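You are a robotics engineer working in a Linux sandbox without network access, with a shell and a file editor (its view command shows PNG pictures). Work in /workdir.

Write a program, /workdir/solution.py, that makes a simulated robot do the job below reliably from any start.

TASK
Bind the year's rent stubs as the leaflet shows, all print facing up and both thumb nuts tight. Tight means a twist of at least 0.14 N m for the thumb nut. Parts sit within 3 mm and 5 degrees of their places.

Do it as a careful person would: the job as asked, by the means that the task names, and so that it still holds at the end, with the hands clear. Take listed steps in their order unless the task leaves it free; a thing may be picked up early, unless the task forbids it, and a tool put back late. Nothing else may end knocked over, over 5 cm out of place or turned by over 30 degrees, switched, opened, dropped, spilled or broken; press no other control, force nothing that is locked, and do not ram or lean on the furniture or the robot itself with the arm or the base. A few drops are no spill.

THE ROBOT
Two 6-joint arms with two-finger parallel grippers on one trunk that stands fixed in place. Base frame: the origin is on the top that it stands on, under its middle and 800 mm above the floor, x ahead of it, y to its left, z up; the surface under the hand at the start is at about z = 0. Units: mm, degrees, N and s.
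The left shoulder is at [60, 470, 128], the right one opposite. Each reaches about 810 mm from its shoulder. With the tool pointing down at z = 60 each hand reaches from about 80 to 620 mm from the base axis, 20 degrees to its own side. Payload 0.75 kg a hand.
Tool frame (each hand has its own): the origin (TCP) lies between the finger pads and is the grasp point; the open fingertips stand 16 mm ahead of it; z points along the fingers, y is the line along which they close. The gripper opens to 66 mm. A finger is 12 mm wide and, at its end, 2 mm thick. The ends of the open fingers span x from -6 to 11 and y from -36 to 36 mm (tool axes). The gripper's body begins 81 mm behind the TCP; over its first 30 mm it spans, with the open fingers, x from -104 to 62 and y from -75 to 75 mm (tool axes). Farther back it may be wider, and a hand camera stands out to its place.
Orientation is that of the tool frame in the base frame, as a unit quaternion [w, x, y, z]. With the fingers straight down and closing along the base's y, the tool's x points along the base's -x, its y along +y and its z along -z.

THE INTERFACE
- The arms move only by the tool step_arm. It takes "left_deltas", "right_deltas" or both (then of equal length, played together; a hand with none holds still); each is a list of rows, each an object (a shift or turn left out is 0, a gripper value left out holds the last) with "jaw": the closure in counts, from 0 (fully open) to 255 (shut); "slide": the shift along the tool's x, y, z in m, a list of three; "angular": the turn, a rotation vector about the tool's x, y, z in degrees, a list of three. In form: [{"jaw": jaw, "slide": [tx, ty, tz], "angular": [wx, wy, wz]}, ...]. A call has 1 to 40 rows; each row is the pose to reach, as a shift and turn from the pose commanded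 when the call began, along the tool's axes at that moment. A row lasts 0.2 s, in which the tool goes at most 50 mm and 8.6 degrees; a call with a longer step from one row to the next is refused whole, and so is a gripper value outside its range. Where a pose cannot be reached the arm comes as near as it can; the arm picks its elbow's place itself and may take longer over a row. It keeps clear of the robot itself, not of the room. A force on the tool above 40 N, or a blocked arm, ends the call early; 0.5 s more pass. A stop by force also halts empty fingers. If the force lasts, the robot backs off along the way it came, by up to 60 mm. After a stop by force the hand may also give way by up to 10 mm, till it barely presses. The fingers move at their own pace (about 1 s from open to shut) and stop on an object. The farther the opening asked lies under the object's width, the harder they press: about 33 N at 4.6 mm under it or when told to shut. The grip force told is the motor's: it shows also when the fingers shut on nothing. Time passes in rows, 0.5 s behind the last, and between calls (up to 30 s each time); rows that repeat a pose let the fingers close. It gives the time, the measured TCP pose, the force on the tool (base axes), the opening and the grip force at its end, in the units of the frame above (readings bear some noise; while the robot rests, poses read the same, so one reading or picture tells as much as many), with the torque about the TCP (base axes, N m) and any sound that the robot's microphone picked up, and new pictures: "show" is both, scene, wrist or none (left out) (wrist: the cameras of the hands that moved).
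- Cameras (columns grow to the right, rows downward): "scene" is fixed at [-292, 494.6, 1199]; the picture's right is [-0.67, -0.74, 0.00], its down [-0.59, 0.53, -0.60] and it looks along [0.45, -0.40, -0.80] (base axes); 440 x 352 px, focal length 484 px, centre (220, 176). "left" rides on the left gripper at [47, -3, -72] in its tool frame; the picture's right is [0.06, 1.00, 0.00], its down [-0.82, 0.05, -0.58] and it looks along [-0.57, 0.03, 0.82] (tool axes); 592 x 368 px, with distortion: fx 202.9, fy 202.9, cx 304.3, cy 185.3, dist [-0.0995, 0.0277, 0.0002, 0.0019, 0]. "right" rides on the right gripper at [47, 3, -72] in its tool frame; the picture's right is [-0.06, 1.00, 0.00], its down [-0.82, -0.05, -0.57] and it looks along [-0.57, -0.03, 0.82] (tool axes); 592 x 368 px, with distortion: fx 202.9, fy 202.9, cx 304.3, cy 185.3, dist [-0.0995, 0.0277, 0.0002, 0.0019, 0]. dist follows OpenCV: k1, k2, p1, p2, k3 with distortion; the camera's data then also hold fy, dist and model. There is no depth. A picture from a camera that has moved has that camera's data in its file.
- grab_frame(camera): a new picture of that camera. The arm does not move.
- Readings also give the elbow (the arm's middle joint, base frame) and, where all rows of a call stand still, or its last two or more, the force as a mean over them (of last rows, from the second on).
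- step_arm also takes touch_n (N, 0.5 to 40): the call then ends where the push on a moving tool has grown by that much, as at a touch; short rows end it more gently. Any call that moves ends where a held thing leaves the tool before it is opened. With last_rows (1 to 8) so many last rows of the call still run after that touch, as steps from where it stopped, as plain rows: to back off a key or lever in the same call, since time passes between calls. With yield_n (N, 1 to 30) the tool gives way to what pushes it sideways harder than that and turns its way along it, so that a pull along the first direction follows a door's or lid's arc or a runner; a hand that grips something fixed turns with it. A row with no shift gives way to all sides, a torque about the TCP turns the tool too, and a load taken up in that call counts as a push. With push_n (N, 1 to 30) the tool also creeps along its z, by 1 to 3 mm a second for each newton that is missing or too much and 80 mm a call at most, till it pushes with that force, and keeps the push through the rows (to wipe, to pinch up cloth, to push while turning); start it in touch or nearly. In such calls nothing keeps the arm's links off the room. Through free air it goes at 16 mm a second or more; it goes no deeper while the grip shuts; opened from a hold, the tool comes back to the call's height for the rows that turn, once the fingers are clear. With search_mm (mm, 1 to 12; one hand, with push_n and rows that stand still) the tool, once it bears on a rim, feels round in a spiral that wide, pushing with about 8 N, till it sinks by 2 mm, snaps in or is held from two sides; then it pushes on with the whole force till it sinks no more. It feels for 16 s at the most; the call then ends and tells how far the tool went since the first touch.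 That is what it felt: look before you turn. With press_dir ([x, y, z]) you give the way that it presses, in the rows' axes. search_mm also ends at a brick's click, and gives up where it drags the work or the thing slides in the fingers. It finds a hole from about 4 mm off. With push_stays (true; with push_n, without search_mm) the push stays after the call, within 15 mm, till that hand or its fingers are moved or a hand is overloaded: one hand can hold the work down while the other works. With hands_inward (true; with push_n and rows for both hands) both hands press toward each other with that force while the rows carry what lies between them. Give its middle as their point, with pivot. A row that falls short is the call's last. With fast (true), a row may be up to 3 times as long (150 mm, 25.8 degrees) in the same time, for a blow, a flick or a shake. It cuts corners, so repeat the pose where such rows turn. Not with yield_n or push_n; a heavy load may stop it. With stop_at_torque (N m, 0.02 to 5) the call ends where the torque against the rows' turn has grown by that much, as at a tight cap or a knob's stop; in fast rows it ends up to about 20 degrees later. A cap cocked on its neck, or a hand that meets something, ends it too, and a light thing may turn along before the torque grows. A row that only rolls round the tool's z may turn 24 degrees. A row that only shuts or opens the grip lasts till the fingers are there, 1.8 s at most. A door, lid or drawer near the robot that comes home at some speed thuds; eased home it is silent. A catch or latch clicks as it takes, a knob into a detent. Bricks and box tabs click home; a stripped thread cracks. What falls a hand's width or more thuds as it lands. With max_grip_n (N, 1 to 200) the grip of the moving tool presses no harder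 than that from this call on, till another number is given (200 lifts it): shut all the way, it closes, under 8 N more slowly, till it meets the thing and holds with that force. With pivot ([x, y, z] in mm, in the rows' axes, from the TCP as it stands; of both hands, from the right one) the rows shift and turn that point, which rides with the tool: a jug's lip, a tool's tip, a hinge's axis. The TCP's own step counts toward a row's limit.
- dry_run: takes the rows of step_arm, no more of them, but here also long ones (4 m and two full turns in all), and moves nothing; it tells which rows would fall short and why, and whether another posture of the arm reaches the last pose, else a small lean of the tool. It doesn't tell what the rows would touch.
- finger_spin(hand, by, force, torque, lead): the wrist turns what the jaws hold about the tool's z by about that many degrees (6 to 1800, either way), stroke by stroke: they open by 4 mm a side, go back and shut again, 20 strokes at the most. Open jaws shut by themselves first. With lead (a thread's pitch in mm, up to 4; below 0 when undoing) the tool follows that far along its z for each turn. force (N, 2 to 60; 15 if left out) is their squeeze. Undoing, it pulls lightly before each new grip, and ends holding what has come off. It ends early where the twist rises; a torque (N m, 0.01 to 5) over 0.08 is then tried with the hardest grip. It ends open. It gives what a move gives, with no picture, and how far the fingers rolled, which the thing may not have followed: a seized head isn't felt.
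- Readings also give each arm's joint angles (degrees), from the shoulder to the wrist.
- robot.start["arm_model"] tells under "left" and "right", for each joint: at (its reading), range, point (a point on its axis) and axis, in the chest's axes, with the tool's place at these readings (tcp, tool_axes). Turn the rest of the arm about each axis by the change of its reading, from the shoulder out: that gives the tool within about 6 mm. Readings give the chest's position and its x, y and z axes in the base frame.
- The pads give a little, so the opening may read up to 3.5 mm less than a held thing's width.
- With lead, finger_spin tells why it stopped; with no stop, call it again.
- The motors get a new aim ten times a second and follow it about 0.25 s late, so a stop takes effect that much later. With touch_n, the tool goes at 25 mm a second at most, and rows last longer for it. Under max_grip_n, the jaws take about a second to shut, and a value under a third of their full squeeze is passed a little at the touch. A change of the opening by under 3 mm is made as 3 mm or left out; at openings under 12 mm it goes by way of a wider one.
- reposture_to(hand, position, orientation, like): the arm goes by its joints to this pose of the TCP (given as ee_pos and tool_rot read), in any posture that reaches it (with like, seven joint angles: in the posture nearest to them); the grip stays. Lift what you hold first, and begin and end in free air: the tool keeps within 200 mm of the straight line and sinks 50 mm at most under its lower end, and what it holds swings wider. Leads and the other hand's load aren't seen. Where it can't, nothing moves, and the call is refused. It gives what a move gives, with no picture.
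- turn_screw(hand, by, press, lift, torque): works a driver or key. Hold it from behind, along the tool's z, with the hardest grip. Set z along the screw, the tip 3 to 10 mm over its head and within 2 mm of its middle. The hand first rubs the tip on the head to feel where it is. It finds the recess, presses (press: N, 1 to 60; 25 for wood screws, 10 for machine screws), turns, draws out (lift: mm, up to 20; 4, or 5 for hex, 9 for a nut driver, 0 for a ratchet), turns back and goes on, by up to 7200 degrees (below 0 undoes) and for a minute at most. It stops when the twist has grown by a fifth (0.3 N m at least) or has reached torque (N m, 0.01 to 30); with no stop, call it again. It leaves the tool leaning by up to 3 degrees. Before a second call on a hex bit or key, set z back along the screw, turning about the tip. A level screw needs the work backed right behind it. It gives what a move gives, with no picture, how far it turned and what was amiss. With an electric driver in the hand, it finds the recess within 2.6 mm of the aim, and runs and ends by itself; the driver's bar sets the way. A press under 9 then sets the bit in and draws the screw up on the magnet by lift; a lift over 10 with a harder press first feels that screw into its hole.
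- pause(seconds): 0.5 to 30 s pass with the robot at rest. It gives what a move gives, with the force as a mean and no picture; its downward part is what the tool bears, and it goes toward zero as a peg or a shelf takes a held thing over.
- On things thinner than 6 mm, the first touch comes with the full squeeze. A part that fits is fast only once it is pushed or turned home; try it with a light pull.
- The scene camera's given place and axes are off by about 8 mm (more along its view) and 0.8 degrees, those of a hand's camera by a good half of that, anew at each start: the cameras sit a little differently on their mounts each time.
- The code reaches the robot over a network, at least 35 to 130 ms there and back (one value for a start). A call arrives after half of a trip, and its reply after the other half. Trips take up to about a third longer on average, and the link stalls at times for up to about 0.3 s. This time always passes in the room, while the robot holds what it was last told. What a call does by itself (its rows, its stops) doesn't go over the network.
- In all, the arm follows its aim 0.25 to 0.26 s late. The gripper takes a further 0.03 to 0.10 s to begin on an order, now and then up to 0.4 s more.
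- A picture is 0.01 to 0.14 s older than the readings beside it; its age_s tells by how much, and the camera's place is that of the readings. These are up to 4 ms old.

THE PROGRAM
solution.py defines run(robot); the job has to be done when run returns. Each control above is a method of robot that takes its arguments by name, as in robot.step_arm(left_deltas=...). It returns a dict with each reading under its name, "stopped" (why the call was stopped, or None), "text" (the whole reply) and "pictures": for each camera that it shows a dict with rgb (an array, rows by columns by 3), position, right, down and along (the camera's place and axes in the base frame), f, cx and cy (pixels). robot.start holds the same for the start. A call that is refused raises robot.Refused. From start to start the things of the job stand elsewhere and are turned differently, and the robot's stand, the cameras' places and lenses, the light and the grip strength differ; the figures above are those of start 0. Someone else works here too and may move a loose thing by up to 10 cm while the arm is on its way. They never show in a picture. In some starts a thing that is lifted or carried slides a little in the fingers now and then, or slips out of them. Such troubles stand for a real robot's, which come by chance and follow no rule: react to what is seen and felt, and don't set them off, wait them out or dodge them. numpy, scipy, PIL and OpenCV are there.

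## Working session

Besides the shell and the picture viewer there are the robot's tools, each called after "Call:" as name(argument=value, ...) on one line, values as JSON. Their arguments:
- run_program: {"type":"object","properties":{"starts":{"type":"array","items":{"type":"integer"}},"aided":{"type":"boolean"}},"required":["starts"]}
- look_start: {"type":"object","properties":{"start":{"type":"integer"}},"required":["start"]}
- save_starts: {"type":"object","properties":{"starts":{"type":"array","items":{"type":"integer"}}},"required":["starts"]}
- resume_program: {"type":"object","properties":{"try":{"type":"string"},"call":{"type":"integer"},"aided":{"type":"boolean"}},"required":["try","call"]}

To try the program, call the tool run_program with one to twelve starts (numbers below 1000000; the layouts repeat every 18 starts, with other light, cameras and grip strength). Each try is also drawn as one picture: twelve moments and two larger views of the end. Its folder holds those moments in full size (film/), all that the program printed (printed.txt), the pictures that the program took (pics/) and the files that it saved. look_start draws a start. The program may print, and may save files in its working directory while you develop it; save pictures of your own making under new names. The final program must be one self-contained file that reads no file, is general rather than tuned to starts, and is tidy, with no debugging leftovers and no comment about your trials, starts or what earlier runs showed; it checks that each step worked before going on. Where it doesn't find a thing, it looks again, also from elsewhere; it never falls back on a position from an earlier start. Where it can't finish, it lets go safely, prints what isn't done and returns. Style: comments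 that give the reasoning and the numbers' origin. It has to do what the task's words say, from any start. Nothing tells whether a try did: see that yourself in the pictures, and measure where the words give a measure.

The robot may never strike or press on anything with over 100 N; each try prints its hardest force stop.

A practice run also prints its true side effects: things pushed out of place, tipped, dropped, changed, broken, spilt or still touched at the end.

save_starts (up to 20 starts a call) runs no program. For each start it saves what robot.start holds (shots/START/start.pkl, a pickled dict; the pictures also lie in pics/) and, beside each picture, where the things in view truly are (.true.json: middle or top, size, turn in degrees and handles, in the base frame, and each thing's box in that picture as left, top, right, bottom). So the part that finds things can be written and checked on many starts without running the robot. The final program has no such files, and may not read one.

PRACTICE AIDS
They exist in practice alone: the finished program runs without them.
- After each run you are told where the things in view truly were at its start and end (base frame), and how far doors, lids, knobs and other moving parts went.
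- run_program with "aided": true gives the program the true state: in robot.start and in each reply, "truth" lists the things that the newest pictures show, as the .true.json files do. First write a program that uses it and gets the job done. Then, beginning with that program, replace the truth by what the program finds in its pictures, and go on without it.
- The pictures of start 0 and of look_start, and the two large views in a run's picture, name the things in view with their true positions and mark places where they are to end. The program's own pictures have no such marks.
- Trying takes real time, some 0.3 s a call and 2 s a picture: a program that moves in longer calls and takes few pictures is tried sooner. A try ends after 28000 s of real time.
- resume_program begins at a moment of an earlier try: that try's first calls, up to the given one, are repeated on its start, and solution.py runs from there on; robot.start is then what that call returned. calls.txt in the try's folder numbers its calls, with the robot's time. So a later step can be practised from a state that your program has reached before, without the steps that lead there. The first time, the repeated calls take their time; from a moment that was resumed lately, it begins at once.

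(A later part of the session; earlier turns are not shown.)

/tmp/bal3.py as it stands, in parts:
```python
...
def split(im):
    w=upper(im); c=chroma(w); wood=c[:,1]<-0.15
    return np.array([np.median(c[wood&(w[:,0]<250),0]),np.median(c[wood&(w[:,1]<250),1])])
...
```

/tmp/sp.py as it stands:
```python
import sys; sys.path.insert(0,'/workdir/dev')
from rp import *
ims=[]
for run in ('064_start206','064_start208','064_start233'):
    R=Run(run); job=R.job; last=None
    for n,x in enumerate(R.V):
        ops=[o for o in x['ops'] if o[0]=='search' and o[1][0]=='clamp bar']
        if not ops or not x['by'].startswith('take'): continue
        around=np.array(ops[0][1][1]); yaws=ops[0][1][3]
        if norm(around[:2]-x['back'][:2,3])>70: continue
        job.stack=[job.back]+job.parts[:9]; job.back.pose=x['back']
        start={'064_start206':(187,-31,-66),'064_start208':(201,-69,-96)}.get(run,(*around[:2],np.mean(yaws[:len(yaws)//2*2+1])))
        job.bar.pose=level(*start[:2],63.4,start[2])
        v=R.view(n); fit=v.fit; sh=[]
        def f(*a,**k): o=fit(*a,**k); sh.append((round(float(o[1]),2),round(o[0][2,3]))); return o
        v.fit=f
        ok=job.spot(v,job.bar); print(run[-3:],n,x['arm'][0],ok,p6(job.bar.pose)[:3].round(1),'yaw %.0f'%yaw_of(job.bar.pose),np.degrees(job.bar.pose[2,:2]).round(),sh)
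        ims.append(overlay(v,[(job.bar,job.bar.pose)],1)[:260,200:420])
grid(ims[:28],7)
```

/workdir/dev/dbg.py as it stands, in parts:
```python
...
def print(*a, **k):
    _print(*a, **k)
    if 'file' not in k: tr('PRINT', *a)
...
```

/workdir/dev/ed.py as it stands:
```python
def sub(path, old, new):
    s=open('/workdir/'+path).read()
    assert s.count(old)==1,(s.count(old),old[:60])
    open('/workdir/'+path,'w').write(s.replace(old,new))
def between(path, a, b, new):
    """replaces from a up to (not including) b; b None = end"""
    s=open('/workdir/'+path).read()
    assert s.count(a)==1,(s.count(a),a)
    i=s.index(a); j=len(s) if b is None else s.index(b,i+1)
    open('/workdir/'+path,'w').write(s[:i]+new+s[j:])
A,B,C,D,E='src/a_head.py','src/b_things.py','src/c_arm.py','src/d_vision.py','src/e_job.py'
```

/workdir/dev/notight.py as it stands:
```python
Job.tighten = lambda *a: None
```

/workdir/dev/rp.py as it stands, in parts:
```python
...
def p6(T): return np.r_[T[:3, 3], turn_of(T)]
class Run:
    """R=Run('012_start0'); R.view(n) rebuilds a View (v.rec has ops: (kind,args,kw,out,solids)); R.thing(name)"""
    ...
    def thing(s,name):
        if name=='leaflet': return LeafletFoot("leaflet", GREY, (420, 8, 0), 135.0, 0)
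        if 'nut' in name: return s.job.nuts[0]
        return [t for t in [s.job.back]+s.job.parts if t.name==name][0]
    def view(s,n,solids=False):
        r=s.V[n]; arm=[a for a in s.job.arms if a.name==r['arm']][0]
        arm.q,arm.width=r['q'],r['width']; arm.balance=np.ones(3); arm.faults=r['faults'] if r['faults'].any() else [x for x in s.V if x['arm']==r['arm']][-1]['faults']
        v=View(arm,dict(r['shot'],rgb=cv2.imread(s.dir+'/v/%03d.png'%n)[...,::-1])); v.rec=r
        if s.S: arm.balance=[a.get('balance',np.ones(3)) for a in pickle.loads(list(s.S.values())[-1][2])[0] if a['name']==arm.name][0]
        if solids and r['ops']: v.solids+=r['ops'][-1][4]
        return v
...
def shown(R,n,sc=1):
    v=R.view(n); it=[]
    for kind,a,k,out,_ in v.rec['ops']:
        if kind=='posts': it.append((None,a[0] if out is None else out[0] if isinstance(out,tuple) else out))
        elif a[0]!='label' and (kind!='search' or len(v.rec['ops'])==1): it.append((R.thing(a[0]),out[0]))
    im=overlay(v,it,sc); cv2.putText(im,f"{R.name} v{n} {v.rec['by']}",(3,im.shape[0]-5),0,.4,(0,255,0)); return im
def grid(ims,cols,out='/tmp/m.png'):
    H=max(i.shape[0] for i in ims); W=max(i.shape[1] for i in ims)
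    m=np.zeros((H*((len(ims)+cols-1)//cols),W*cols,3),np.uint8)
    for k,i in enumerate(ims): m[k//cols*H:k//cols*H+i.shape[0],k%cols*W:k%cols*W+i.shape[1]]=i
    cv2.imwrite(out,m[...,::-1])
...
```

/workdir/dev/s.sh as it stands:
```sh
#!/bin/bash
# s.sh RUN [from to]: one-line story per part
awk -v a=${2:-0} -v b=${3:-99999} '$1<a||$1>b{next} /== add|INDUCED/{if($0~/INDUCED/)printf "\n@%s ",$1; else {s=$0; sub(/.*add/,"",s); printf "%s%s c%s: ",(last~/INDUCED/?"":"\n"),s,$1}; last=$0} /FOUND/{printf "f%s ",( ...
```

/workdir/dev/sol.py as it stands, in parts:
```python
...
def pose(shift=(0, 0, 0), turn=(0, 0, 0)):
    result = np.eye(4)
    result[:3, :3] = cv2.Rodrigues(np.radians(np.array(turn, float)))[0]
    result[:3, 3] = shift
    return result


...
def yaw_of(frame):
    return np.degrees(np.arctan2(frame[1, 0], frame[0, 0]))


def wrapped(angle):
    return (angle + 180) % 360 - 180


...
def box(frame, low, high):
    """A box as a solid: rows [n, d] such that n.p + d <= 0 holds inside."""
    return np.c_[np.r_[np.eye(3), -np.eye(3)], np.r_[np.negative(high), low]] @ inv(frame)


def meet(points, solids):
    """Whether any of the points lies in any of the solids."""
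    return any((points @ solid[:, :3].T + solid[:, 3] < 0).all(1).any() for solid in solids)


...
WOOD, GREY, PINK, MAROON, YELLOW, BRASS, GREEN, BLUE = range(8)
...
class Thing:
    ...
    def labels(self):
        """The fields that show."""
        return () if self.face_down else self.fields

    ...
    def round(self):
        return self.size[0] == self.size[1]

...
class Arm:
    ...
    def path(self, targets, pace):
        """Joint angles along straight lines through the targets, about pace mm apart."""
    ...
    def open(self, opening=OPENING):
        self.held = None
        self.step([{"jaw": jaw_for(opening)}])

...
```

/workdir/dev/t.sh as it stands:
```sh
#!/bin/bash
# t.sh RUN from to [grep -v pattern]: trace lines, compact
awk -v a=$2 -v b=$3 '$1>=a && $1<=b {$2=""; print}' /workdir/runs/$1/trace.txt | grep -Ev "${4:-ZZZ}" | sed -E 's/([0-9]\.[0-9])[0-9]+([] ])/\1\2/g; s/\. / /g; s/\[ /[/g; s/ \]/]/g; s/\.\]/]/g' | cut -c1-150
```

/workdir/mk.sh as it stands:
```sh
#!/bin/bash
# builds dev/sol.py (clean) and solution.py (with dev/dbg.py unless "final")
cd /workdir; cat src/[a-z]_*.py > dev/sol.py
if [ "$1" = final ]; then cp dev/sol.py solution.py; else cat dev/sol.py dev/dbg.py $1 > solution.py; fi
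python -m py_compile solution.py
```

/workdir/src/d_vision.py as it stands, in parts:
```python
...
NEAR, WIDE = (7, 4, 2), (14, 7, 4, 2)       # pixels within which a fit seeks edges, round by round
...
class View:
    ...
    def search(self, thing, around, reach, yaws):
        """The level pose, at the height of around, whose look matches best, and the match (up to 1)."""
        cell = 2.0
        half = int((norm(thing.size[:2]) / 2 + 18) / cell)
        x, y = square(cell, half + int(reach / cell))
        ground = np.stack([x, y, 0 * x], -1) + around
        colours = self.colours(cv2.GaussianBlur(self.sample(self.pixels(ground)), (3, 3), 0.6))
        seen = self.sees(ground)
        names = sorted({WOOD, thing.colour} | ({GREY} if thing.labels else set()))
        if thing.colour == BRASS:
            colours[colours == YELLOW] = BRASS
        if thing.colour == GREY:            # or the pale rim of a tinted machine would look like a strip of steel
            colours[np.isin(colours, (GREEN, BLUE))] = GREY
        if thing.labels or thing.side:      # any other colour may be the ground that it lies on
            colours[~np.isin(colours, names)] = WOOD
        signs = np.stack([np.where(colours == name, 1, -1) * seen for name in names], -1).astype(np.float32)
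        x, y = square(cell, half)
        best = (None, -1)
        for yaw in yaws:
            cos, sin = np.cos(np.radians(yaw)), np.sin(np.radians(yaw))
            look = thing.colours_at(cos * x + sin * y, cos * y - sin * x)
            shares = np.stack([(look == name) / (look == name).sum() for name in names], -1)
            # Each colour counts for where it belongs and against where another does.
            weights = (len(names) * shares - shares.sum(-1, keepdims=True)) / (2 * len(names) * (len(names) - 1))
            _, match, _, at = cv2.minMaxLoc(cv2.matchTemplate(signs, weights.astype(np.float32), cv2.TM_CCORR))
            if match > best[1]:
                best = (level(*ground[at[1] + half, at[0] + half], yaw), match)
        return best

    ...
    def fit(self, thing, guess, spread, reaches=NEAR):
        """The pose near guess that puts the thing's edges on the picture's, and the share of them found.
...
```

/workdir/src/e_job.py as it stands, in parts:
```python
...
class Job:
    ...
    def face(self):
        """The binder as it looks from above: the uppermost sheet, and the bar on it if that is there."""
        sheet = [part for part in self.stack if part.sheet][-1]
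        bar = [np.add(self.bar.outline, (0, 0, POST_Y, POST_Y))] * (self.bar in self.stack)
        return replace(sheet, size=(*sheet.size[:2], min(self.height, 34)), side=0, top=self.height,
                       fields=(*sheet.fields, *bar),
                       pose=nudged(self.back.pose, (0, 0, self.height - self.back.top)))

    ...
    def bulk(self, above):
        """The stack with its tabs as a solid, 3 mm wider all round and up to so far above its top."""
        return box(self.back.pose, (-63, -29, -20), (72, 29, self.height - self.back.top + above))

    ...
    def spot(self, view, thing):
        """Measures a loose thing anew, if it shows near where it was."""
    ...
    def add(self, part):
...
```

View /tmp/m.png

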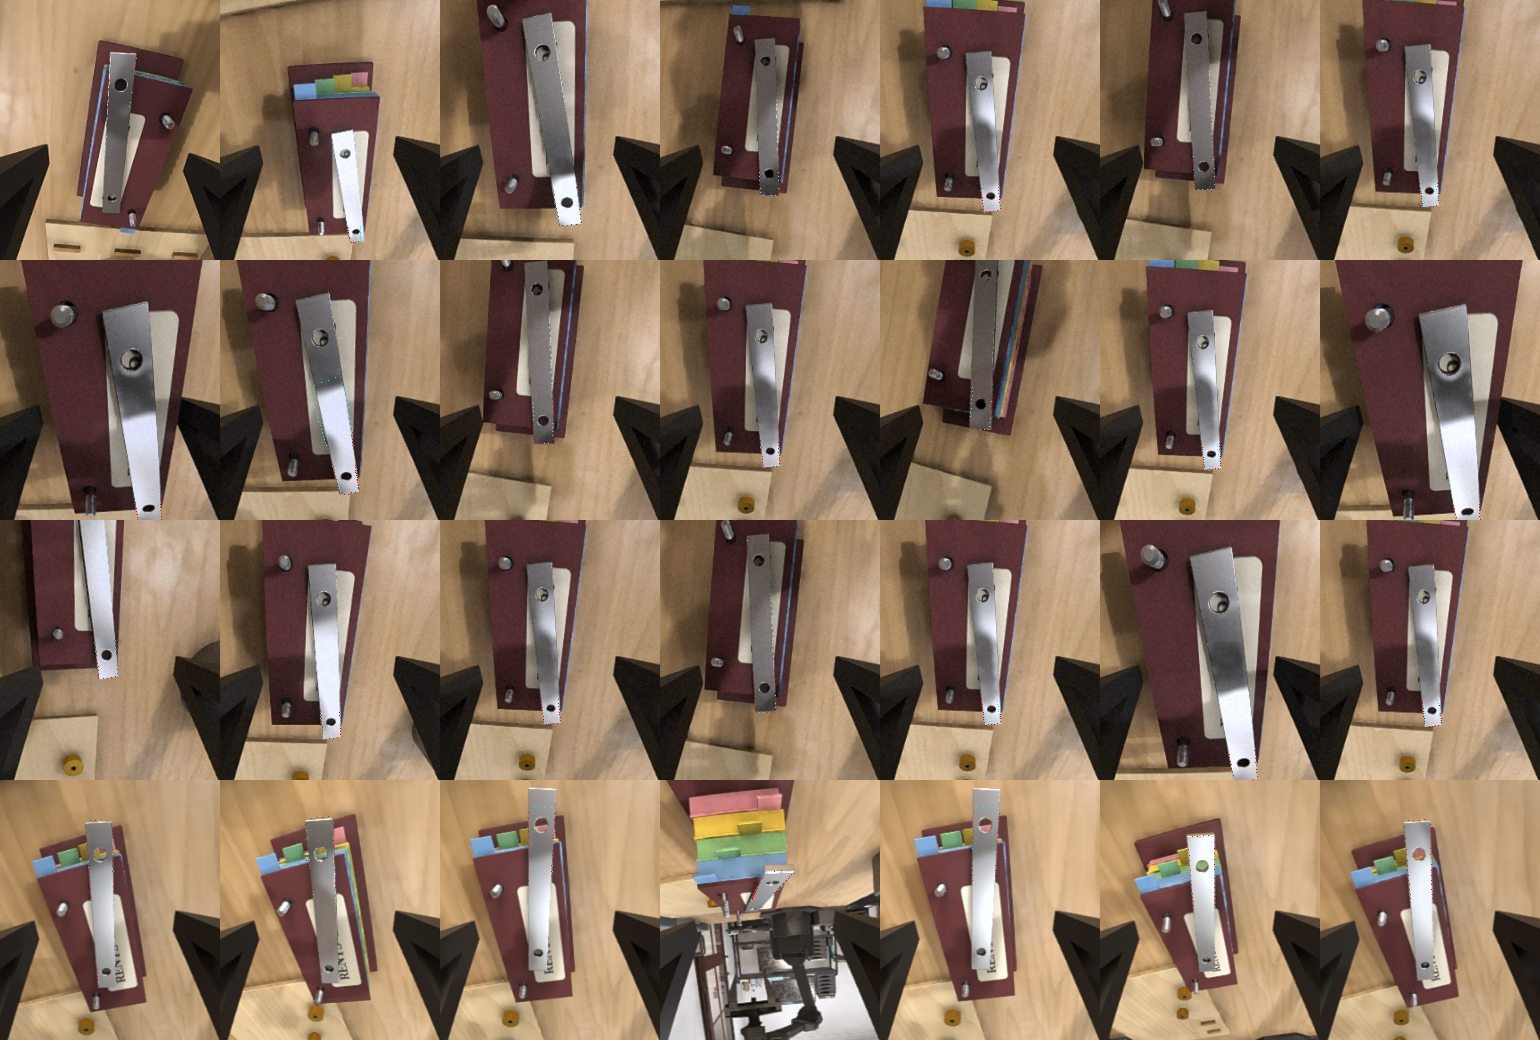

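```bash
cd /workdir && cat > /tmp/e.py <<'E'
import sys; sys.path.insert(0,'/workdir/dev')
from ed import *
between(E,'    def spot(self, view, thing):','        frame, share = max(fits, key','''    def spot(self, view, thing):
        """Measures a loose thing anew, if it shows near where it was."""
        def in_bulk(frame, above):
            return thing is not self.back and meet(frame[None, :3, 3], [self.bulk(above)])
        x, y, z = thing.pose[:3, 3]
        if thing.round:
            yaws, reach, ways = thing.yaws, 16, [(z, 10, 0.3)]
        else:   # it lies flat or, after a fall, askew on the desk, on a board or on other parts
            yaws, reach = thing.yaws[abs(wrapped(2 * (thing.yaws - yaw_of(thing.pose)))) < 30], 40
            flat = self.height + thing.size[2] if in_bulk(thing.pose, 20) else thing.top
            ways = [(flat, 3, 0.3), (z, 10, 10)] + [(thing.size[2] + under, 10, 10) for under in (0, 10, 20, 32)]
        guesses, fits = [view.search(thing, (x, y, top), reach, yaws) for top, _, _ in ways], []
        if thing is self.bar:       # its edges wouldn't show against the cover's label
            x0, x1, y0, y1 = np.add(self.face.labels[0], (-4, 4, -4, 4))
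            view.solids.append(box(self.face.pose, (x0, y0, 0), (x1, y1, 6)))
        for (guess, match), (_, rise, tilt) in zip(guesses, ways):
            if match > 0.4:
                frame, share = view.fit(thing, guess, (3, 3, rise, tilt, tilt, 3), WIDE if tilt > 1 else NEAR)
                if not in_bulk(frame, -3):
                    fits.append((frame, share))
                    if share > 0.9:
                        break
''')
E
python /tmp/e.py && ./mk.sh && python /tmp/sp.py | cut -c1-100; cat > /tmp/fb.py <<'E'
# the wide search for the bar, old against new, on all saved views
import sys,glob; sys.path.insert(0,'/workdir/dev')
from rp import *
n_all=0
for f in sorted(glob.glob('runs/0[456]*/log.pkl')):
    run=f.split('/')[1]; R=Run(run)
    for n,x in enumerate(R.V):
        for kind,a,k,out,solids in x['ops']:
            if kind=='search' and a[0]=='clamp bar' and a[2]>=70 and out[1]>.5:
                v=R.view(n); v.solids+=solids; g,m=v.search(R.job.bar,*a[1:]); n_all+=1
                if abs(m-out[1])>.03: print(run,n,a[2],p6(out[0])[[0,1,5]].round(),'%.2f'%out[1],'->',p6(g)[[0,1,5]].round(),'%.2f'%m)
print(n_all)
E
python /tmp/fb.py | tail -40
```

```text
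206 129 l True [187.8 -30.5  63.2] yaw -65 [0. 0.] [(0.91, 63)]
206 130 r True [188.3 -32.5  63. ] yaw -65 [ 0. -0.] [(1.0, 63)]
206 131 r True [187.6 -31.2  61.6] yaw -65 [ 0. -0.] [(0.95, 62)]
206 132 r True [187.7 -31.8  61. ] yaw -66 [2. 1.] [(0.76, 63), (0.81, 61), (0.57, 25), (0.55, 32), 
206 139 r True [187.5 -30.8  61.6] yaw -65 [ 0. -0.] [(1.0, 62)]
206 140 r True [187.7 -31.5  61.3] yaw -66 [ 2. -1.] [(0.86, 62), (0.95, 61)]
206 147 r True [187.6 -30.8  61.9] yaw -65 [0. 0.] [(0.9, 62)]
206 148 r True [186.7 -29.9  61.9] yaw -65 [ 0. -0.] [(1.0, 62)]
206 149 r True [187.4 -29.9  61.4] yaw -65 [0. 0.] [(1.0, 61)]
206 150 r True [188.2 -32.4  61.4] yaw -66 [0. 0.] [(0.9, 61)]
206 157 r True [187.3 -29.9  62.2] yaw -65 [0. 0.] [(1.0, 62)]
206 158 r True [186.8 -33.2  62.5] yaw -68 [0. 0.] [(0.67, 62), (0.55, 65), (0.0, 4), (0.42, 17), (0
206 165 r True [187.3 -31.   61.7] yaw -65 [ 0. -0.] [(0.9, 62)]
206 166 r True [187.2 -30.1  62.2] yaw -65 [ 0. -0.] [(1.0, 62)]
206 167 r True [185.9 -32.8  60.2] yaw -66 [ 0. -0.] [(0.86, 60), (1.0, 56), (0.56, 11), (0.48, 18),
206 168 r True [186.8 -31.   61.4] yaw -65 [ 0. -0.] [(0.95, 61)]
206 175 r True [187.6 -30.8  61.5] yaw -65 [0. 0.] [(1.0, 62)]
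206 176 r True [187.4 -31.3  62.1] yaw -65 [0. 0.] [(0.95, 62)]
206 183 r True [187.4 -31.1  61.8] yaw -65 [0. 0.] [(0.81, 62), (0.38, 78), (0.0, 4), (0.0, 14), (0.
206 184 r True [187.2 -30.7  62.2] yaw -65 [0. 0.] [(1.0, 62)]
206 191 r True [187.3 -30.7  62.1] yaw -65 [0. 0.] [(0.86, 62), (0.26, 67), (0.0, 4), (0.0, 14), (0.
208 136 r True [201.1 -73.5  61.9] yaw -97 [-2.  0.] [(0.88, 62), (0.9, 62), (0.25, 15), (0.9, 60), 
208 137 r True [201.2 -73.3  61.2] yaw -96 [-3.  1.] [(0.87, 61), (0.9, 61), (0.34, 17), (0.49, 35),
208 164 r True [200.1 -71.3  61.7] yaw -95 [-0.  0.] [(0.86, 62), (0.86, 60), (0.48, 12), (0.41, 33)
208 165 r True [198.3 -83.7  65.1] yaw -94 [ 1. 22.] [(0.43, 63), (0.89, 65), (0.0, 14), (0.15, 34),
208 172 r True [200.2 -71.3  61.7] yaw -95 [-0.  0.] [(0.83, 62), (0.83, 61), (0.65, 37), (0.0, 14),
208 173 r True [199.8 -76.5  60.1] yaw -96 [-1. -1.] [(0.81, 61), (0.97, 60)]
208 174 r True [199.6 -79.1  60.1] yaw -96 [-0. -0.] [(0.97, 60)]
208 175 r True [200.2 -79.8  60.6] yaw -96 [-0.  0.] [(0.97, 61)]
208 182 r True [200.5 -69.3  61.8] yaw -95 [-0.  0.] [(0.82, 62), (0.82, 61), (0.28, 27), (0.0, 14),
208 189 r True [200.3 -71.3  61.2] yaw -95 [-0.  0.] [(0.79, 61), (0.79, 60), (0.26, 11), (0.0, 14),
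208 196 r True [200.1 -71.3  61.5] yaw -95 [-0.  0.] [(0.83, 62), (0.79, 60), (0.25, 14), (0.35, 32)
208 197 r True [199.8 -79.7  60.5] yaw -96 [-0.  0.] [(1.0, 61)]
208 198 r True [199.6 -79.   59.5] yaw -96 [-0. -0.] [(0.94, 59)]
208 199 r True [200.  -79.9  60.5] yaw -96 [-0.  0.] [(0.97, 60)]
233 127 l True [197.7 -12.8  61.5] yaw -72 [-0.  0.] [(0.93, 62)]
233 128 r True [197.1 -11.5  61.9] yaw -72 [1. 1.] [(0.9, 62), (0.93, 62)]
233 135 r True [198.1 -14.3  62. ] yaw -72 [-0.  0.] [(0.93, 62)]
044_start47 77 70 [199.  -2. -84.] 0.51 -> [195.  32. -78.] 0.54
045_start57 78 70 [198.  16. -78.] 0.52 -> [190.  48. -78.] 0.55
045_start58 97 70 [199.   6. -84.] 0.51 -> [193.  38. -78.] 0.54
045_start62 98 70 [190. -23. -66.] 0.50 -> [188. -21. -66.] 0.54
046_start63 83 200 [264. 302. -96.] 0.66 -> [264. 302. -96.] 0.70
046_start69 77 70 [193.   5. -78.] 0.51 -> [191.   9. -78.] 0.55
049_start62 151 70 [189. -20. -66.] 0.54 -> [189. -18. -72.] 0.57
049_start63 147 70 [ 207.    1. -108.] 0.67 -> [ 207.    1. -108.] 0.60
049_start63 148 200 [ 514.  284. -180.] 0.60 -> [ 514.  282. -180.] 0.53
054_start71 75 70 [198.  -0. -78.] 0.51 -> [192.  30. -78.] 0.55
054_start77 78 70 [197.  -6. -84.] 0.50 -> [193.  26. -84.] 0.54
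054_start78 82 70 [197.  31. -96.] 0.51 -> [199.  55. -96.] 0.55
058_start89 82 70 [193.  22. -78.] 0.51 -> [193.  26. -78.] 0.55
064_start206 118 200 [304. 368. -72.] 0.61 -> [528. 268. -72.] 0.56
064_start206 120 200 [302. 376. -78.] 0.65 -> [ 362.  336. -168.] 0.52
064_start206 138 70 [185. -34. -72.] 0.59 -> [185. -32. -72.] 0.53
064_start206 146 70 [183. -30. -72.] 0.59 -> [185. -30. -72.] 0.52
064_start206 152 70 [187. -30. -66.] 0.76 -> [187. -30. -66.] 0.73
064_start206 156 70 [185. -34. -72.] 0.59 -> [187. -34. -72.] 0.52
064_start206 159 70 [187. -30. -66.] 0.66 -> [187. -30. -66.] 0.63
064_start206 164 70 [185. -34. -72.] 0.60 -> [187. -34. -72.] 0.53
064_start206 174 70 [185. -34. -72.] 0.60 -> [185. -30. -72.] 0.53
064_start206 178 70 [187. -30. -66.] 0.75 -> [187. -30. -66.] 0.72
064_start206 182 70 [185. -34. -72.] 0.60 -> [185. -30. -72.] 0.53
064_start206 190 70 [185. -36. -72.] 0.60 -> [185. -32. -72.] 0.52
064_start208 125 200 [ 428.  284. -174.] 0.64 -> [ 430.  286. -174.] 0.51
064_start208 126 200 [ 442.  286. -174.] 0.71 -> [ 440.  288. -174.] 0.60
064_start208 132 200 [ 472.  278. -168.] 0.64 -> [ 472.  278. -168.] 0.53
064_start208 134 200 [ 474.  272. -174.] 0.58 -> [158. 464. -90.] 0.50
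064_start208 166 70 [199. -59. -90.] 0.67 -> [199. -59. -90.] 0.63
064_start233 124 200 [ 430.  334. -180.] 0.62 -> [ 430.  336. -180.] 0.44
064_start233 130 70 [198. -15. -72.] 0.68 -> [204. -17. -84.] 0.63
199
```

```bash
cd /workdir && python - <<'E'
import sys; sys.path.insert(0,'/workdir/dev')
from ed import *
sub(D,'''        if thing.colour == GREY:            # or the pale rim of a tinted machine would look like a strip of steel
''','''        if thing.colour == GREY and around[2] <= thing.top:     # or a tinted machine's pale rim passes for steel
''')
E
cat dev/res.py; grep -n "== add\|== fetch" runs/064_start206/trace.txt | cat -n | tail -3; grep -n "== add\|== fetch" runs/064_start208/trace.txt | cat -n | tail -4; sed -n '503,507p' runs/064_start206/calls.txt | cut -c1-150; sed -n '479,483p' runs/064_start208/calls.txt | cut -c1-150
```

```text
# res.py RUN[:stagecount] ... -> dev/resume.py with the states; prints the call numbers
import sys,pickle,base64,zlib; sys.path.insert(0,'/workdir/dev')
out={}
for a in sys.argv[1:]:
    run,k,*c=a.split(':'); L,V,S=pickle.load(open(f'/workdir/runs/{run}/log.pkl','rb'))
    t,(name,call,blob)=list(S.items())[int(k)]
    if c: name,call='fasten',int(c[0]); t=L[call][2]['time_s']
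    rep=L[call][2]
    st=pickle.loads(blob); st[3]['homes']=pickle.loads(list(S.values())[0][2])[1]; blob=pickle.dumps(st)
    out[(t,tuple(rep['left_ee_pos']+rep['right_ee_pos']))]=(name,call,blob,L[0][2]); print(run,name,'call',call,'t',t)
open('/workdir/dev/resume.py','w').write('import base64,zlib\nRESUME=pickle.loads(zlib.decompress(base64.b64decode(%r)))\n'%base64.b64encode(zlib.compress(pickle.dumps(out))))
     9	377: 338  588.1 == add ['blue divider']
    10	443: 393  684.4 == add ['cover']
    11	550: 485  844.6 == add ['clamp bar']
    10	454: 399  673.4 == add ['cover']
    11	539: 467  787.7 == add ['clamp bar']
    12	952: 776 1273.0 == add ['right thumb nut']
    13	1032: 833 1378.2 == add ['left thumb nut']
503 874.4 s grab_frame
504 878.3 s step_arm
505 880.0 s step_arm
506 882.7 s step_arm
507 884.1 s step_arm
479 806.5 s grab_frame
480 810.4 s step_arm
481 812.0 s step_arm
482 814.7 s step_arm
483 816.3 s step_arm
```

```bash
cd /workdir && python dev/res.py 064_start206:10:516 064_start208:10:492 && ./mk.sh "dev/resume.py dev/notight.py"; awk 'length>120' src/*.py
```

```text
064_start206 fasten call 516 t 914.8
064_start208 fasten call 492 t 846.2
```

Call:
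resume_program(try="064_start206", call=516)

```text
start 206: the program ran to its end; ended at 1057 s after 96 calls; force stops 0; side effects: none; picture: runs/065_start206/film.png
truly, at the start (base frame, mm): binder back middle [232.0, -29.0, 37.0], turned -159.0 degrees; stub block middle [273.0, 318.0, 14.0], turned -76.0 degrees; divider middle [426.0, -304.0, 16.0], turned -68.0 degrees; stub block middle [227.0, 166.0, 14.0], turned -76.0 degrees; divider middle [299.0, -208.0, 16.0], turned -68.0 degrees; stub block middle [307.0, 187.0, 14.0], turned -76.0 degrees; divider middle [376.0, -177.0, 16.0], turned -68.0 degrees; stub block middle [193.0, 298.0, 14.0], turned -76.0 degrees; divider middle [349.0, -334.0, 16.0], turned -68.0 degrees; binder cover middle [220.0, -235.0, 17.0], turned -68.0 degrees; clamp bar middle [112.0, 277.0, 17.0], turned -76.0 degrees; thumb nut middle [137.0, 180.0, 15.0], turned -76.0 degrees; thumb nut middle [151.0, 127.0, 15.0], turned -76.0 degrees; binder leaflet middle [547.0, 85.0, 268.0], turned -74.0 degrees; divider board middle [323.0, -269.0, 8.0], turned -68.0 degrees; leaflet riser middle [529.0, 80.0, 68.0], turned -74.0 degrees
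truly, at the end (base frame, mm): binder back middle [198.0, -42.0, 37.0], turned -73.0 degrees; stub block middle [197.0, -43.0, 12.0], turned -73.0 degrees; divider middle [199.0, -47.0, 18.0], turned -74.0 degrees; stub block middle [198.0, -43.0, 24.0], turned -73.0 degrees; divider middle [199.0, -47.0, 30.0], turned -73.0 degrees; stub block middle [198.0, -42.0, 37.0], turned -74.0 degrees; divider middle [199.0, -47.0, 43.0], turned -73.0 degrees; stub block middle [197.0, -43.0, 49.0], turned -73.0 degrees; divider middle [199.0, -47.0, 55.0], turned -73.0 degrees; binder cover middle [198.0, -42.0, 58.0], turned -73.0 degrees; clamp bar middle [213.0, -38.0, 61.0], turned -74.0 degrees; thumb nut middle [201.0, 0.0, 75.0], turned -56.0 degrees; thumb nut middle [224.0, -76.0, 75.0], turned -51.0 degrees; stub board middle [210.0, 230.0, 8.0], turned -76.0 degrees; divider board middle [321.0, -270.0, 8.0], turned -69.0 degrees; punch waste drawer middle [384.0, 504.0, 12.0], slid to 0.0 (shut 0.0, open 120.0)
truly, parts that move: postage label printer print button slides from 0 (shut) to 2 (open) mm: -0 at the start, -0 to -0 on the way, -0 at the end; punch waste drawer slides from 0 (shut) to 120 (open) mm: 0 at the start, 0 to 0 on the way, 0 at the end
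The stubs are bound and both thumb nuts are tight.
cpu 5
```

Call:
resume_program(try="064_start208", call=492)

```text
start 208: the program ran to its end; ended at 1148 s after 212 calls; force stops 0; side effects: none; picture: runs/066_start208/film.png
truly, at the start (base frame, mm): binder back middle [333.0, -50.0, 37.0], turned -88.0 degrees; stub block middle [352.0, 281.0, 14.0], turned -83.0 degrees; divider middle [431.0, -364.0, 16.0], turned -84.0 degrees; stub block middle [285.0, 136.0, 14.0], turned -83.0 degrees; divider middle [335.0, -237.0, 16.0], turned -84.0 degrees; stub block middle [368.0, 146.0, 14.0], turned -83.0 degrees; divider middle [417.0, -229.0, 16.0], turned -84.0 degrees; stub block middle [269.0, 271.0, 14.0], turned -83.0 degrees; divider middle [348.0, -373.0, 16.0], turned -84.0 degrees; binder cover middle [252.0, -241.0, 17.0], turned -84.0 degrees; clamp bar middle [187.0, 261.0, 17.0], turned -83.0 degrees; thumb nut middle [225.0, 173.0, 15.0], turned -113.0 degrees; thumb nut middle [205.0, 107.0, 15.0], turned -83.0 degrees; binder leaflet middle [616.0, 19.0, 268.0], turned -85.0 degrees; stub board middle [278.0, 202.0, 8.0], turned -83.0 degrees; leaflet riser middle [597.0, 18.0, 68.0], turned -85.0 degrees
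truly, at the end (base frame, mm): binder back middle [221.0, -41.0, 37.0], turned -76.0 degrees; stub block middle [222.0, -40.0, 12.0], turned -77.0 degrees; divider middle [223.0, -46.0, 18.0], turned -76.0 degrees; stub block middle [221.0, -41.0, 24.0], turned -77.0 degrees; divider middle [222.0, -46.0, 30.0], turned -77.0 degrees; stub block middle [221.0, -40.0, 37.0], turned -77.0 degrees; divider middle [222.0, -46.0, 43.0], turned -76.0 degrees; stub block middle [221.0, -42.0, 49.0], turned -76.0 degrees; divider middle [222.0, -46.0, 55.0], turned -76.0 degrees; binder cover middle [221.0, -41.0, 58.0], turned -76.0 degrees; clamp bar middle [224.0, -80.0, 61.0], turned -91.0 degrees; thumb nut middle [226.0, 2.0, 75.0], turned -101.0 degrees; thumb nut middle [245.0, -76.0, 75.0], turned -53.0 degrees; stub board middle [278.0, 202.0, 8.0], turned -83.0 degrees; divider board middle [341.0, -302.0, 8.0], turned -84.0 degrees; top left bench drawer middle [178.0, 298.0, -148.0], slid to 0.0 (shut 0.0, open 450.0)
truly, parts that move: punch lever turns from 0 (shut) to 60 (open) degrees: -0 at the start, -0 to -0 on the way, -0 at the end; postage label printer print button slides from 0 (shut) to 2 (open) mm: -0 at the start, -0 to -0 on the way, -0 at the end; punch waste drawer slides from 0 (shut) to 120 (open) mm: 0 at the start, 0 to 0 on the way, 0 at the end; top left bench drawer slides from 0 (shut) to 450 (open) mm: 0 at the start, 0 to 0 on the way, 0 at the end
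The stubs are bound and both thumb nuts are tight.
cpu 10
```

```bash
cd /workdir; for r in $(ls runs | tail -2); do echo $r; dev/s.sh $r; dev/t.sh $r 0 30 "move|fit" | head -16; done
```

```text
065_start206

 ['clamp bar'] c6: f c sh c thr35 IN1 
 ['right thumb nut'] c51: f c thr61 IN1 
 ['left thumb nut'] c73: f c thr83 IN1 
6  == add ['clamp bar']
6  == take ['left', 'clamp bar']
6  == find ['left', 'clamp bar']
8  v0 search clamp bar [186.8 -28.9 -66] match 0.77
8  v0 search clamp bar [390 348 -162] match 0.51
8  FOUND clamp bar [186.8 -28.9 -66] up
10  SPOT v1 clamp bar True [187.6 -30.8 57.7] yaw -66 tilt [-6 -4] share 0.91
10  CHOICE (array([-50 , 0 , 8.5, 0 , -0 , -0]), array([-20.38, 45.36, 0]))
10  == shift ['left', 'clamp bar']
18  shut 13.2 19.3
22  SPOT v2 clamp bar True [156.9 43.8 30.5] yaw -71 tilt [22 -7] share 0.93
24  SPOT v3 clamp bar True [155.3 46.5 39.2] yaw -72 tilt [30 -3] share 0.95
26  SPOT v4 clamp bar True [155.6 45.0 37.8] yaw -72 tilt [27 -2] share 0.94
26  CHOICE (array([-38 , 0 , 8.5, 0 , -0 , 0]), array([-0., 0., 0]))
066_start208

 ['clamp bar'] c6: f c thr29 m m m m m back rub rub IN1 
 ['right thumb nut'] c116: f c thr126 f m m m m IN1 
 ['left thumb nut'] c176: f c thr186 m m IN1 
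6  == add ['clamp bar']
6  == take ['left', 'clamp bar']
6  == find ['left', 'clamp bar']
8  v0 search clamp bar [195.6 -55.3 -84] match 0.68
8  v0 search clamp bar [430 286 -174] match 0.51
10  v1 search clamp bar [235.6 0.6 -84] match 0.22
10  v1 search clamp bar [440 288 -174] match 0.60
12  v2 search clamp bar [201.6 -63.3 -96] match 0.70
12  v2 search clamp bar [236 -84 -84] match 0.27
14  v3 search clamp bar [269.6 -7.3 -42] match 0.23
14  v3 search clamp bar [442 284 -174] match 0.50
16  v4 search clamp bar [193.6 -57.3 -84] match 0.50
16  v4 search clamp bar [230 308 -102] match 0.27
16  FOUND clamp bar [201.6 -63.3 -96] up
17  == take ['right', 'clamp bar']
19  SPOT v5 clamp bar True [200.5 -68.0 61.5] yaw -95 tilt [-0 -0] share 0.97
```

```bash
cd /workdir; dev/t.sh 066_start208 17 116 "move|TEXT" | cut -c1-110 | awk 'NR<14 || !/fit clamp bar z (9|8|10)/' | head -70; cat > /tmp/d.py <<'E'
import sys; sys.path.insert(0,'/workdir/dev')
from rp import *
R=Run('066_start208')
ns=[n for n,x in enumerate(R.V) if 19<=x['call']<=116]
print([(n,R.V[n]['by'][:12]) for n in ns])
ns=ns[:6]+ns[-6:]
grid([shown(R,n)[:,130:490] for n in ns],4)
E
python /tmp/d.py
```

```text
17  == take ['right', 'clamp bar']
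19  SPOT v5 clamp bar True [200.5 -68.0 61.5] yaw -95 tilt [-0 -0] share 0.97
19  CHOICE (array([-24 , -0 , 8.5, 0 , 0 , 180]), array([-0., -0., 0]))
27  shut 13.1 19.0
29  v6 fit clamp bar z 84.2 d [-1.6 0.4 0.5 0.0 0.5 0.5] share 0.63
29  == thread ['right', 'clamp bar', <itertools.cycle object at 0x7fc7be849f40>]
31  v7 fit clamp bar z 99.0 d [-1.1 -0.1 1.3 -0.0 -2.4 -0.3] share 0.78
31  v7 posts [-0.7 -0.3 0.1] [0.6 0.7]
33  v8 fit clamp bar z 93.7 d [-0.5 0.0 -0.8 0.0 0.3 0.1] share 0.98
37  v9 fit clamp bar z 77.8 d [-0.3 -0.0 0.1 0.1 -1.3 -0.0] share 1.00
37  SUNK clamp bar 0.5
40  v10 fit clamp bar z 100.1 d [0.3 0.0 1.1 -0.0 -1.0 -0.3] share 0.72
40  v10 fit clamp bar z 100.4 d [0.1 0.0 1.3 -0.0 -1.5 -0.3] share 0.72
40  v10 posts [-0.9 -0.1 0.3] [0.7 0.7]
46  v12 fit clamp bar z 77.4 d [-0.1 -0.0 -0.0 0.0 -0.8 0.0] share 0.98
46  SUNK clamp bar 1.1
48  v13 fit clamp bar z 77.5 d [0.2 -0 0.5 0.2 -0.5 -0.0] share 0.98
48  SUNK clamp bar 1.2
51  v14 posts [-1.6 -0.5 0.3] [0.6 0.7]
58  v16 fit clamp bar z 77.8 d [0.3 -0.0 -0.0 0.1 -0.2 -0.0] share 0.96
58  SUNK clamp bar 1.1
60  v17 fit clamp bar z 78.3 d [-0.0 0.0 0.6 0.0 -0.9 0.1] share 0.96
60  SUNK clamp bar 0.2
63  v18 posts [-2.3 -0.0 0.3] [0.6 0.7]
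68  v20 fit clamp bar z 78.5 d [0.1 -0 0.3 0.1 -0.5 -0.0] share 0.92
68  SUNK clamp bar 0.3
71  v21 posts [0.3 -0.5 0.3] [0.7 0.7]
77  v23 fit clamp bar z 78.5 d [0.4 0.1 1.1 0.0 -0.9 -0.1] share 0.96
77  SUNK clamp bar 0.2
80  v24 posts [-0.7 -1.3 0.5] [0.7 0.8]
89  v26 fit clamp bar z 78.0 d [-0.1 0.0 0.3 -0.0 -0.3 0.0] share 0.98
89  SUNK clamp bar 1.0
91  v27 fit clamp bar z 78.1 d [-0.5 0.0 0.1 -0.0 -0.9 -0.0] share 0.98
91  SUNK clamp bar 0.4
94  v28 posts [-1.0 0.5 0.3] [0.6 0.7]
94  == put_back ['right']
99  v29 fit clamp bar z 62.9 d [-0.0 -0.2 -0.4 -0 0.3 -2.2] share 0.28
105  == rub1
107  v30 fit clamp bar z 63.7 d [0.1 1.6 0.2 0 0.2 -3.6] share 0.30
113  == rub1
115  INPLACE clamp bar 1
116  == add ['right thumb nut']
116  == take ['left', 'right thumb nut']
116  == find ['left', 'right thumb nut']
[(5, 'take<new'), (6, 'regard<lift'), (7, 'regard<threa'), (8, 'regard<engag'), (9, 'regard<sunk'), (10, 'regard<threa'), (11, 'regard<engag'), (12, 'regard<sunk'), (13, 'regard<sunk'), (14, 'regard<threa'), (15, 'regard<engag'), (16, 'regard<sunk'), (17, 'regard<sunk'), (18, 'regard<threa'), (19, 'regard<engag'), (20, 'regard<sunk'), (21, 'regard<threa'), (22, 'regard<engag'), (23, 'regard<sunk'), (24, 'regard<threa'), (25, 'regard<engag'), (26, 'regard<sunk'), (27, 'regard<sunk'), (28, 'regard<threa'), (29, 'confirm<new'), (30, 'confirm<new'), (31, 'confirm<new')]
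```

View /tmp/m.png

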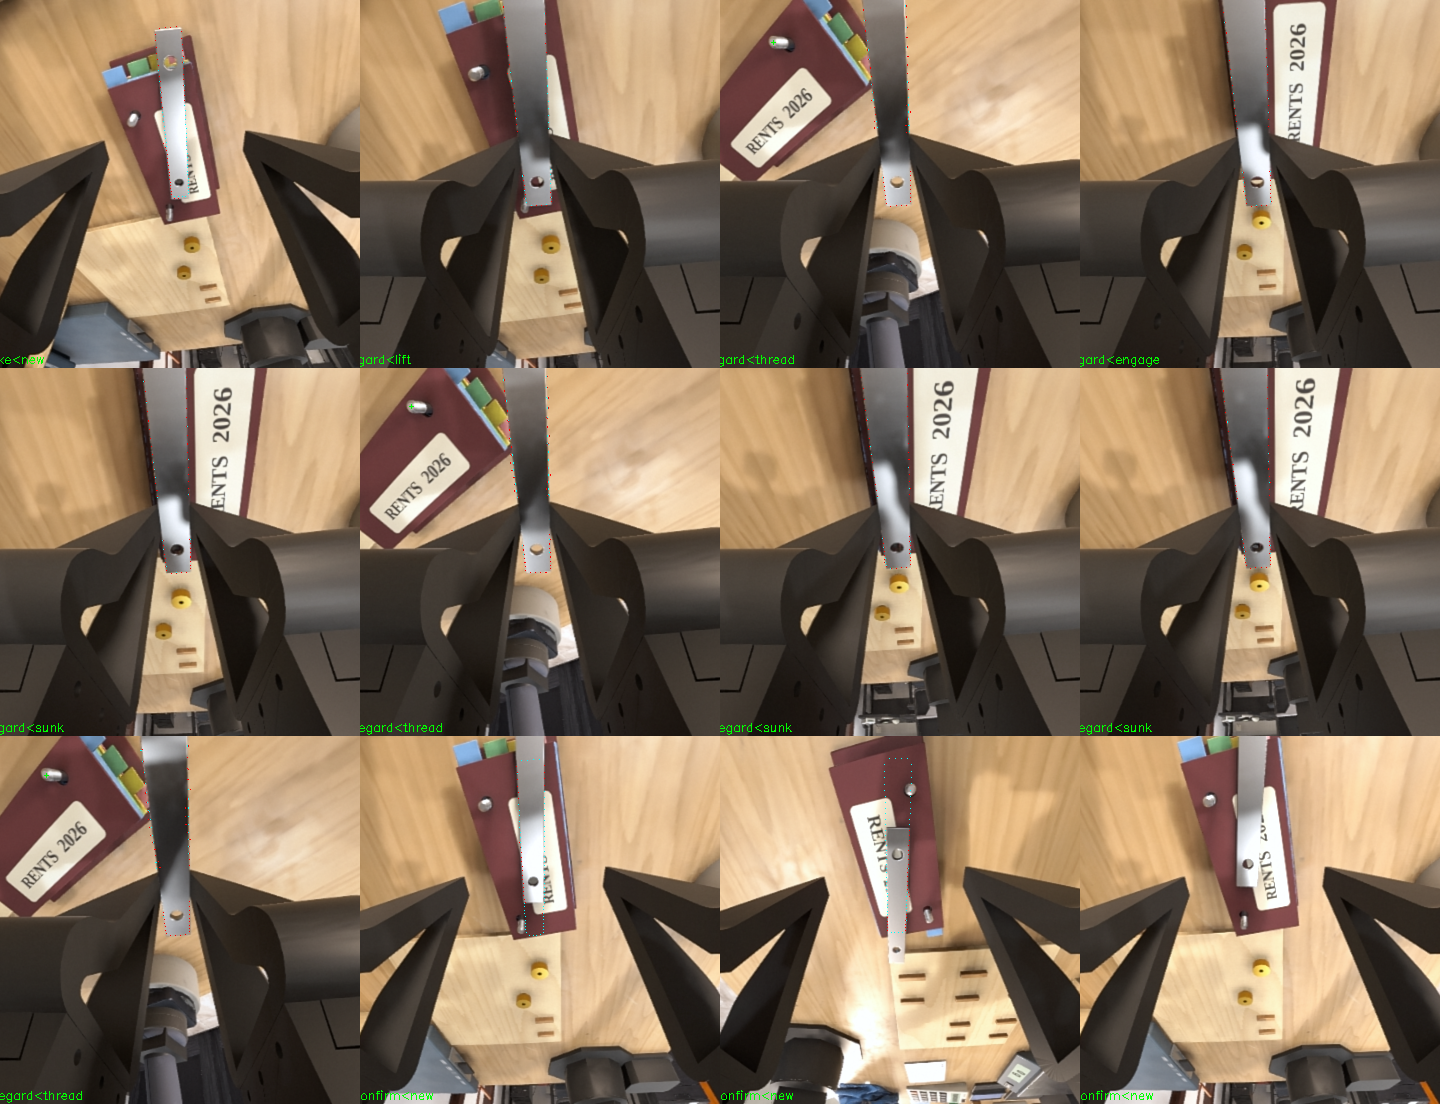

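```bash
cd /workdir && for r in $(ls runs | grep -E '^0(3[5-9]|[456])'); do [ -f runs/$r/trace.txt ] && dev/s.sh $r | grep -E "rub" | sed -E "s/^/$r/; s/thr[0-9]+/thr/g" | cut -c1-170; done | grep -E "rub rub|clamp bar|cover" | head -30; cat > /tmp/lf.py <<'E'
import sys,glob; sys.path.insert(0,'/workdir/dev')
import pickle,numpy as np,collections
d=collections.defaultdict(list)
for f in sorted(glob.glob('runs/0[456]*/log.pkl')):
    L,V,S=pickle.load(open(f,'rb'))
    for n,x in enumerate(V):
        if x['by'].startswith('confirm'):
            for kind,a,k,out,_ in x['ops']:
                if kind=='fit' and tuple(a[2])==(3,3,3,0.5,2,2): d[a[0].split()[-1]].append((round(float(out[1]),2),f.split('/')[1].replace('_start',':'),n))
for k,v in d.items(): v.sort(); print(k,len(v),v[:9])
E
python /tmp/lf.py
```

```text
041_start25 ['clamp bar'] c356: thr rub IN1 
042_start32 ['cover'] c289: c thr rub IN1 
042_start32 ['clamp bar'] c319: c thr rub IN1 
042_start53 ['clamp bar'] c328: c thr rub IN1 
043_start37 ['cover'] c287: c thr rub rub IN1 
044_start43 ['cover'] c273: c thr rub rub IN1 
044_start45 ['cover'] c282: c thr rub IN1 
044_start50 ['clamp bar'] c390: c thr rub IN1 
045_start57 ['cover'] c267: c thr m rub IN1 
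045_start59 ['cover'] c301: c thr rub IN1 
045_start60 ['cover'] c293: c thr rub rub IN1 
046_start63 ['cover'] c283: c thr rub rub IN1 
046_start65 ['clamp bar'] c295: c thr m rub IN1 
048_start64@1139  ['blue divider'] c1143: c sh DROP c HAND thr rub rub rub IN0 c thr m m rub IN1 c HAND 
049_start60 ['cover'] c485: c thr DROP f c sh c thr m m rub IN1 
050_start62@845 f  ['cover'] c849: c thr rub rub IN1 
054_start73 ['clamp bar'] c345: f c thr m rub IN1 
064_start206@402 rub p0 IN0 p0 p0 IN0 f c sh c sh c thr m IN1  ['clamp bar'] c485: f c 
064_start233@332 IN0 IN0 f c0 push c sh c thr rub IN1  ['cover'] c414: c 
066_start208 ['clamp bar'] c6: f c thr m m m m m back rub rub IN1 
block 308 [(0.22, '041:25', 33), (0.61, '041:25', 76), (0.63, '041:19', 49), (0.64, '041:19', 79), (0.68, '041:25', 62), (0.68, '063:210', 31), (0.74, '059:95', 39), (0.8, '064:208', 88), (0.81, '041:19', 50)]
divider 311 [(0.75, '041:25', 40), (0.75, '054:76', 49), (0.77, '041:19', 39), (0.8, '048:64', 369), (0.88, '048:64', 368), (0.91, '046:63', 38), (0.91, '048:64', 370), (0.91, '048:67', 185), (0.92, '043:29', 37)]
cover 84 [(0.4, '064:206', 100), (0.62, '046:63', 81), (0.68, '042:32', 78), (0.7, '043:37', 81), (0.75, '044:43', 75), (0.76, '044:43', 76), (0.78, '043:38', 81), (0.81, '045:58', 96), (0.82, '042:44', 77)]
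bar 74 [(0.28, '066:208', 29), (0.3, '066:208', 30), (0.63, '054:73', 98), (0.72, '058:87', 88), (0.76, '044:50', 100), (0.8, '064:208', 212), (0.82, '064:233', 141), (0.84, '059:95', 96), (0.88, '041:25', 98)]
```

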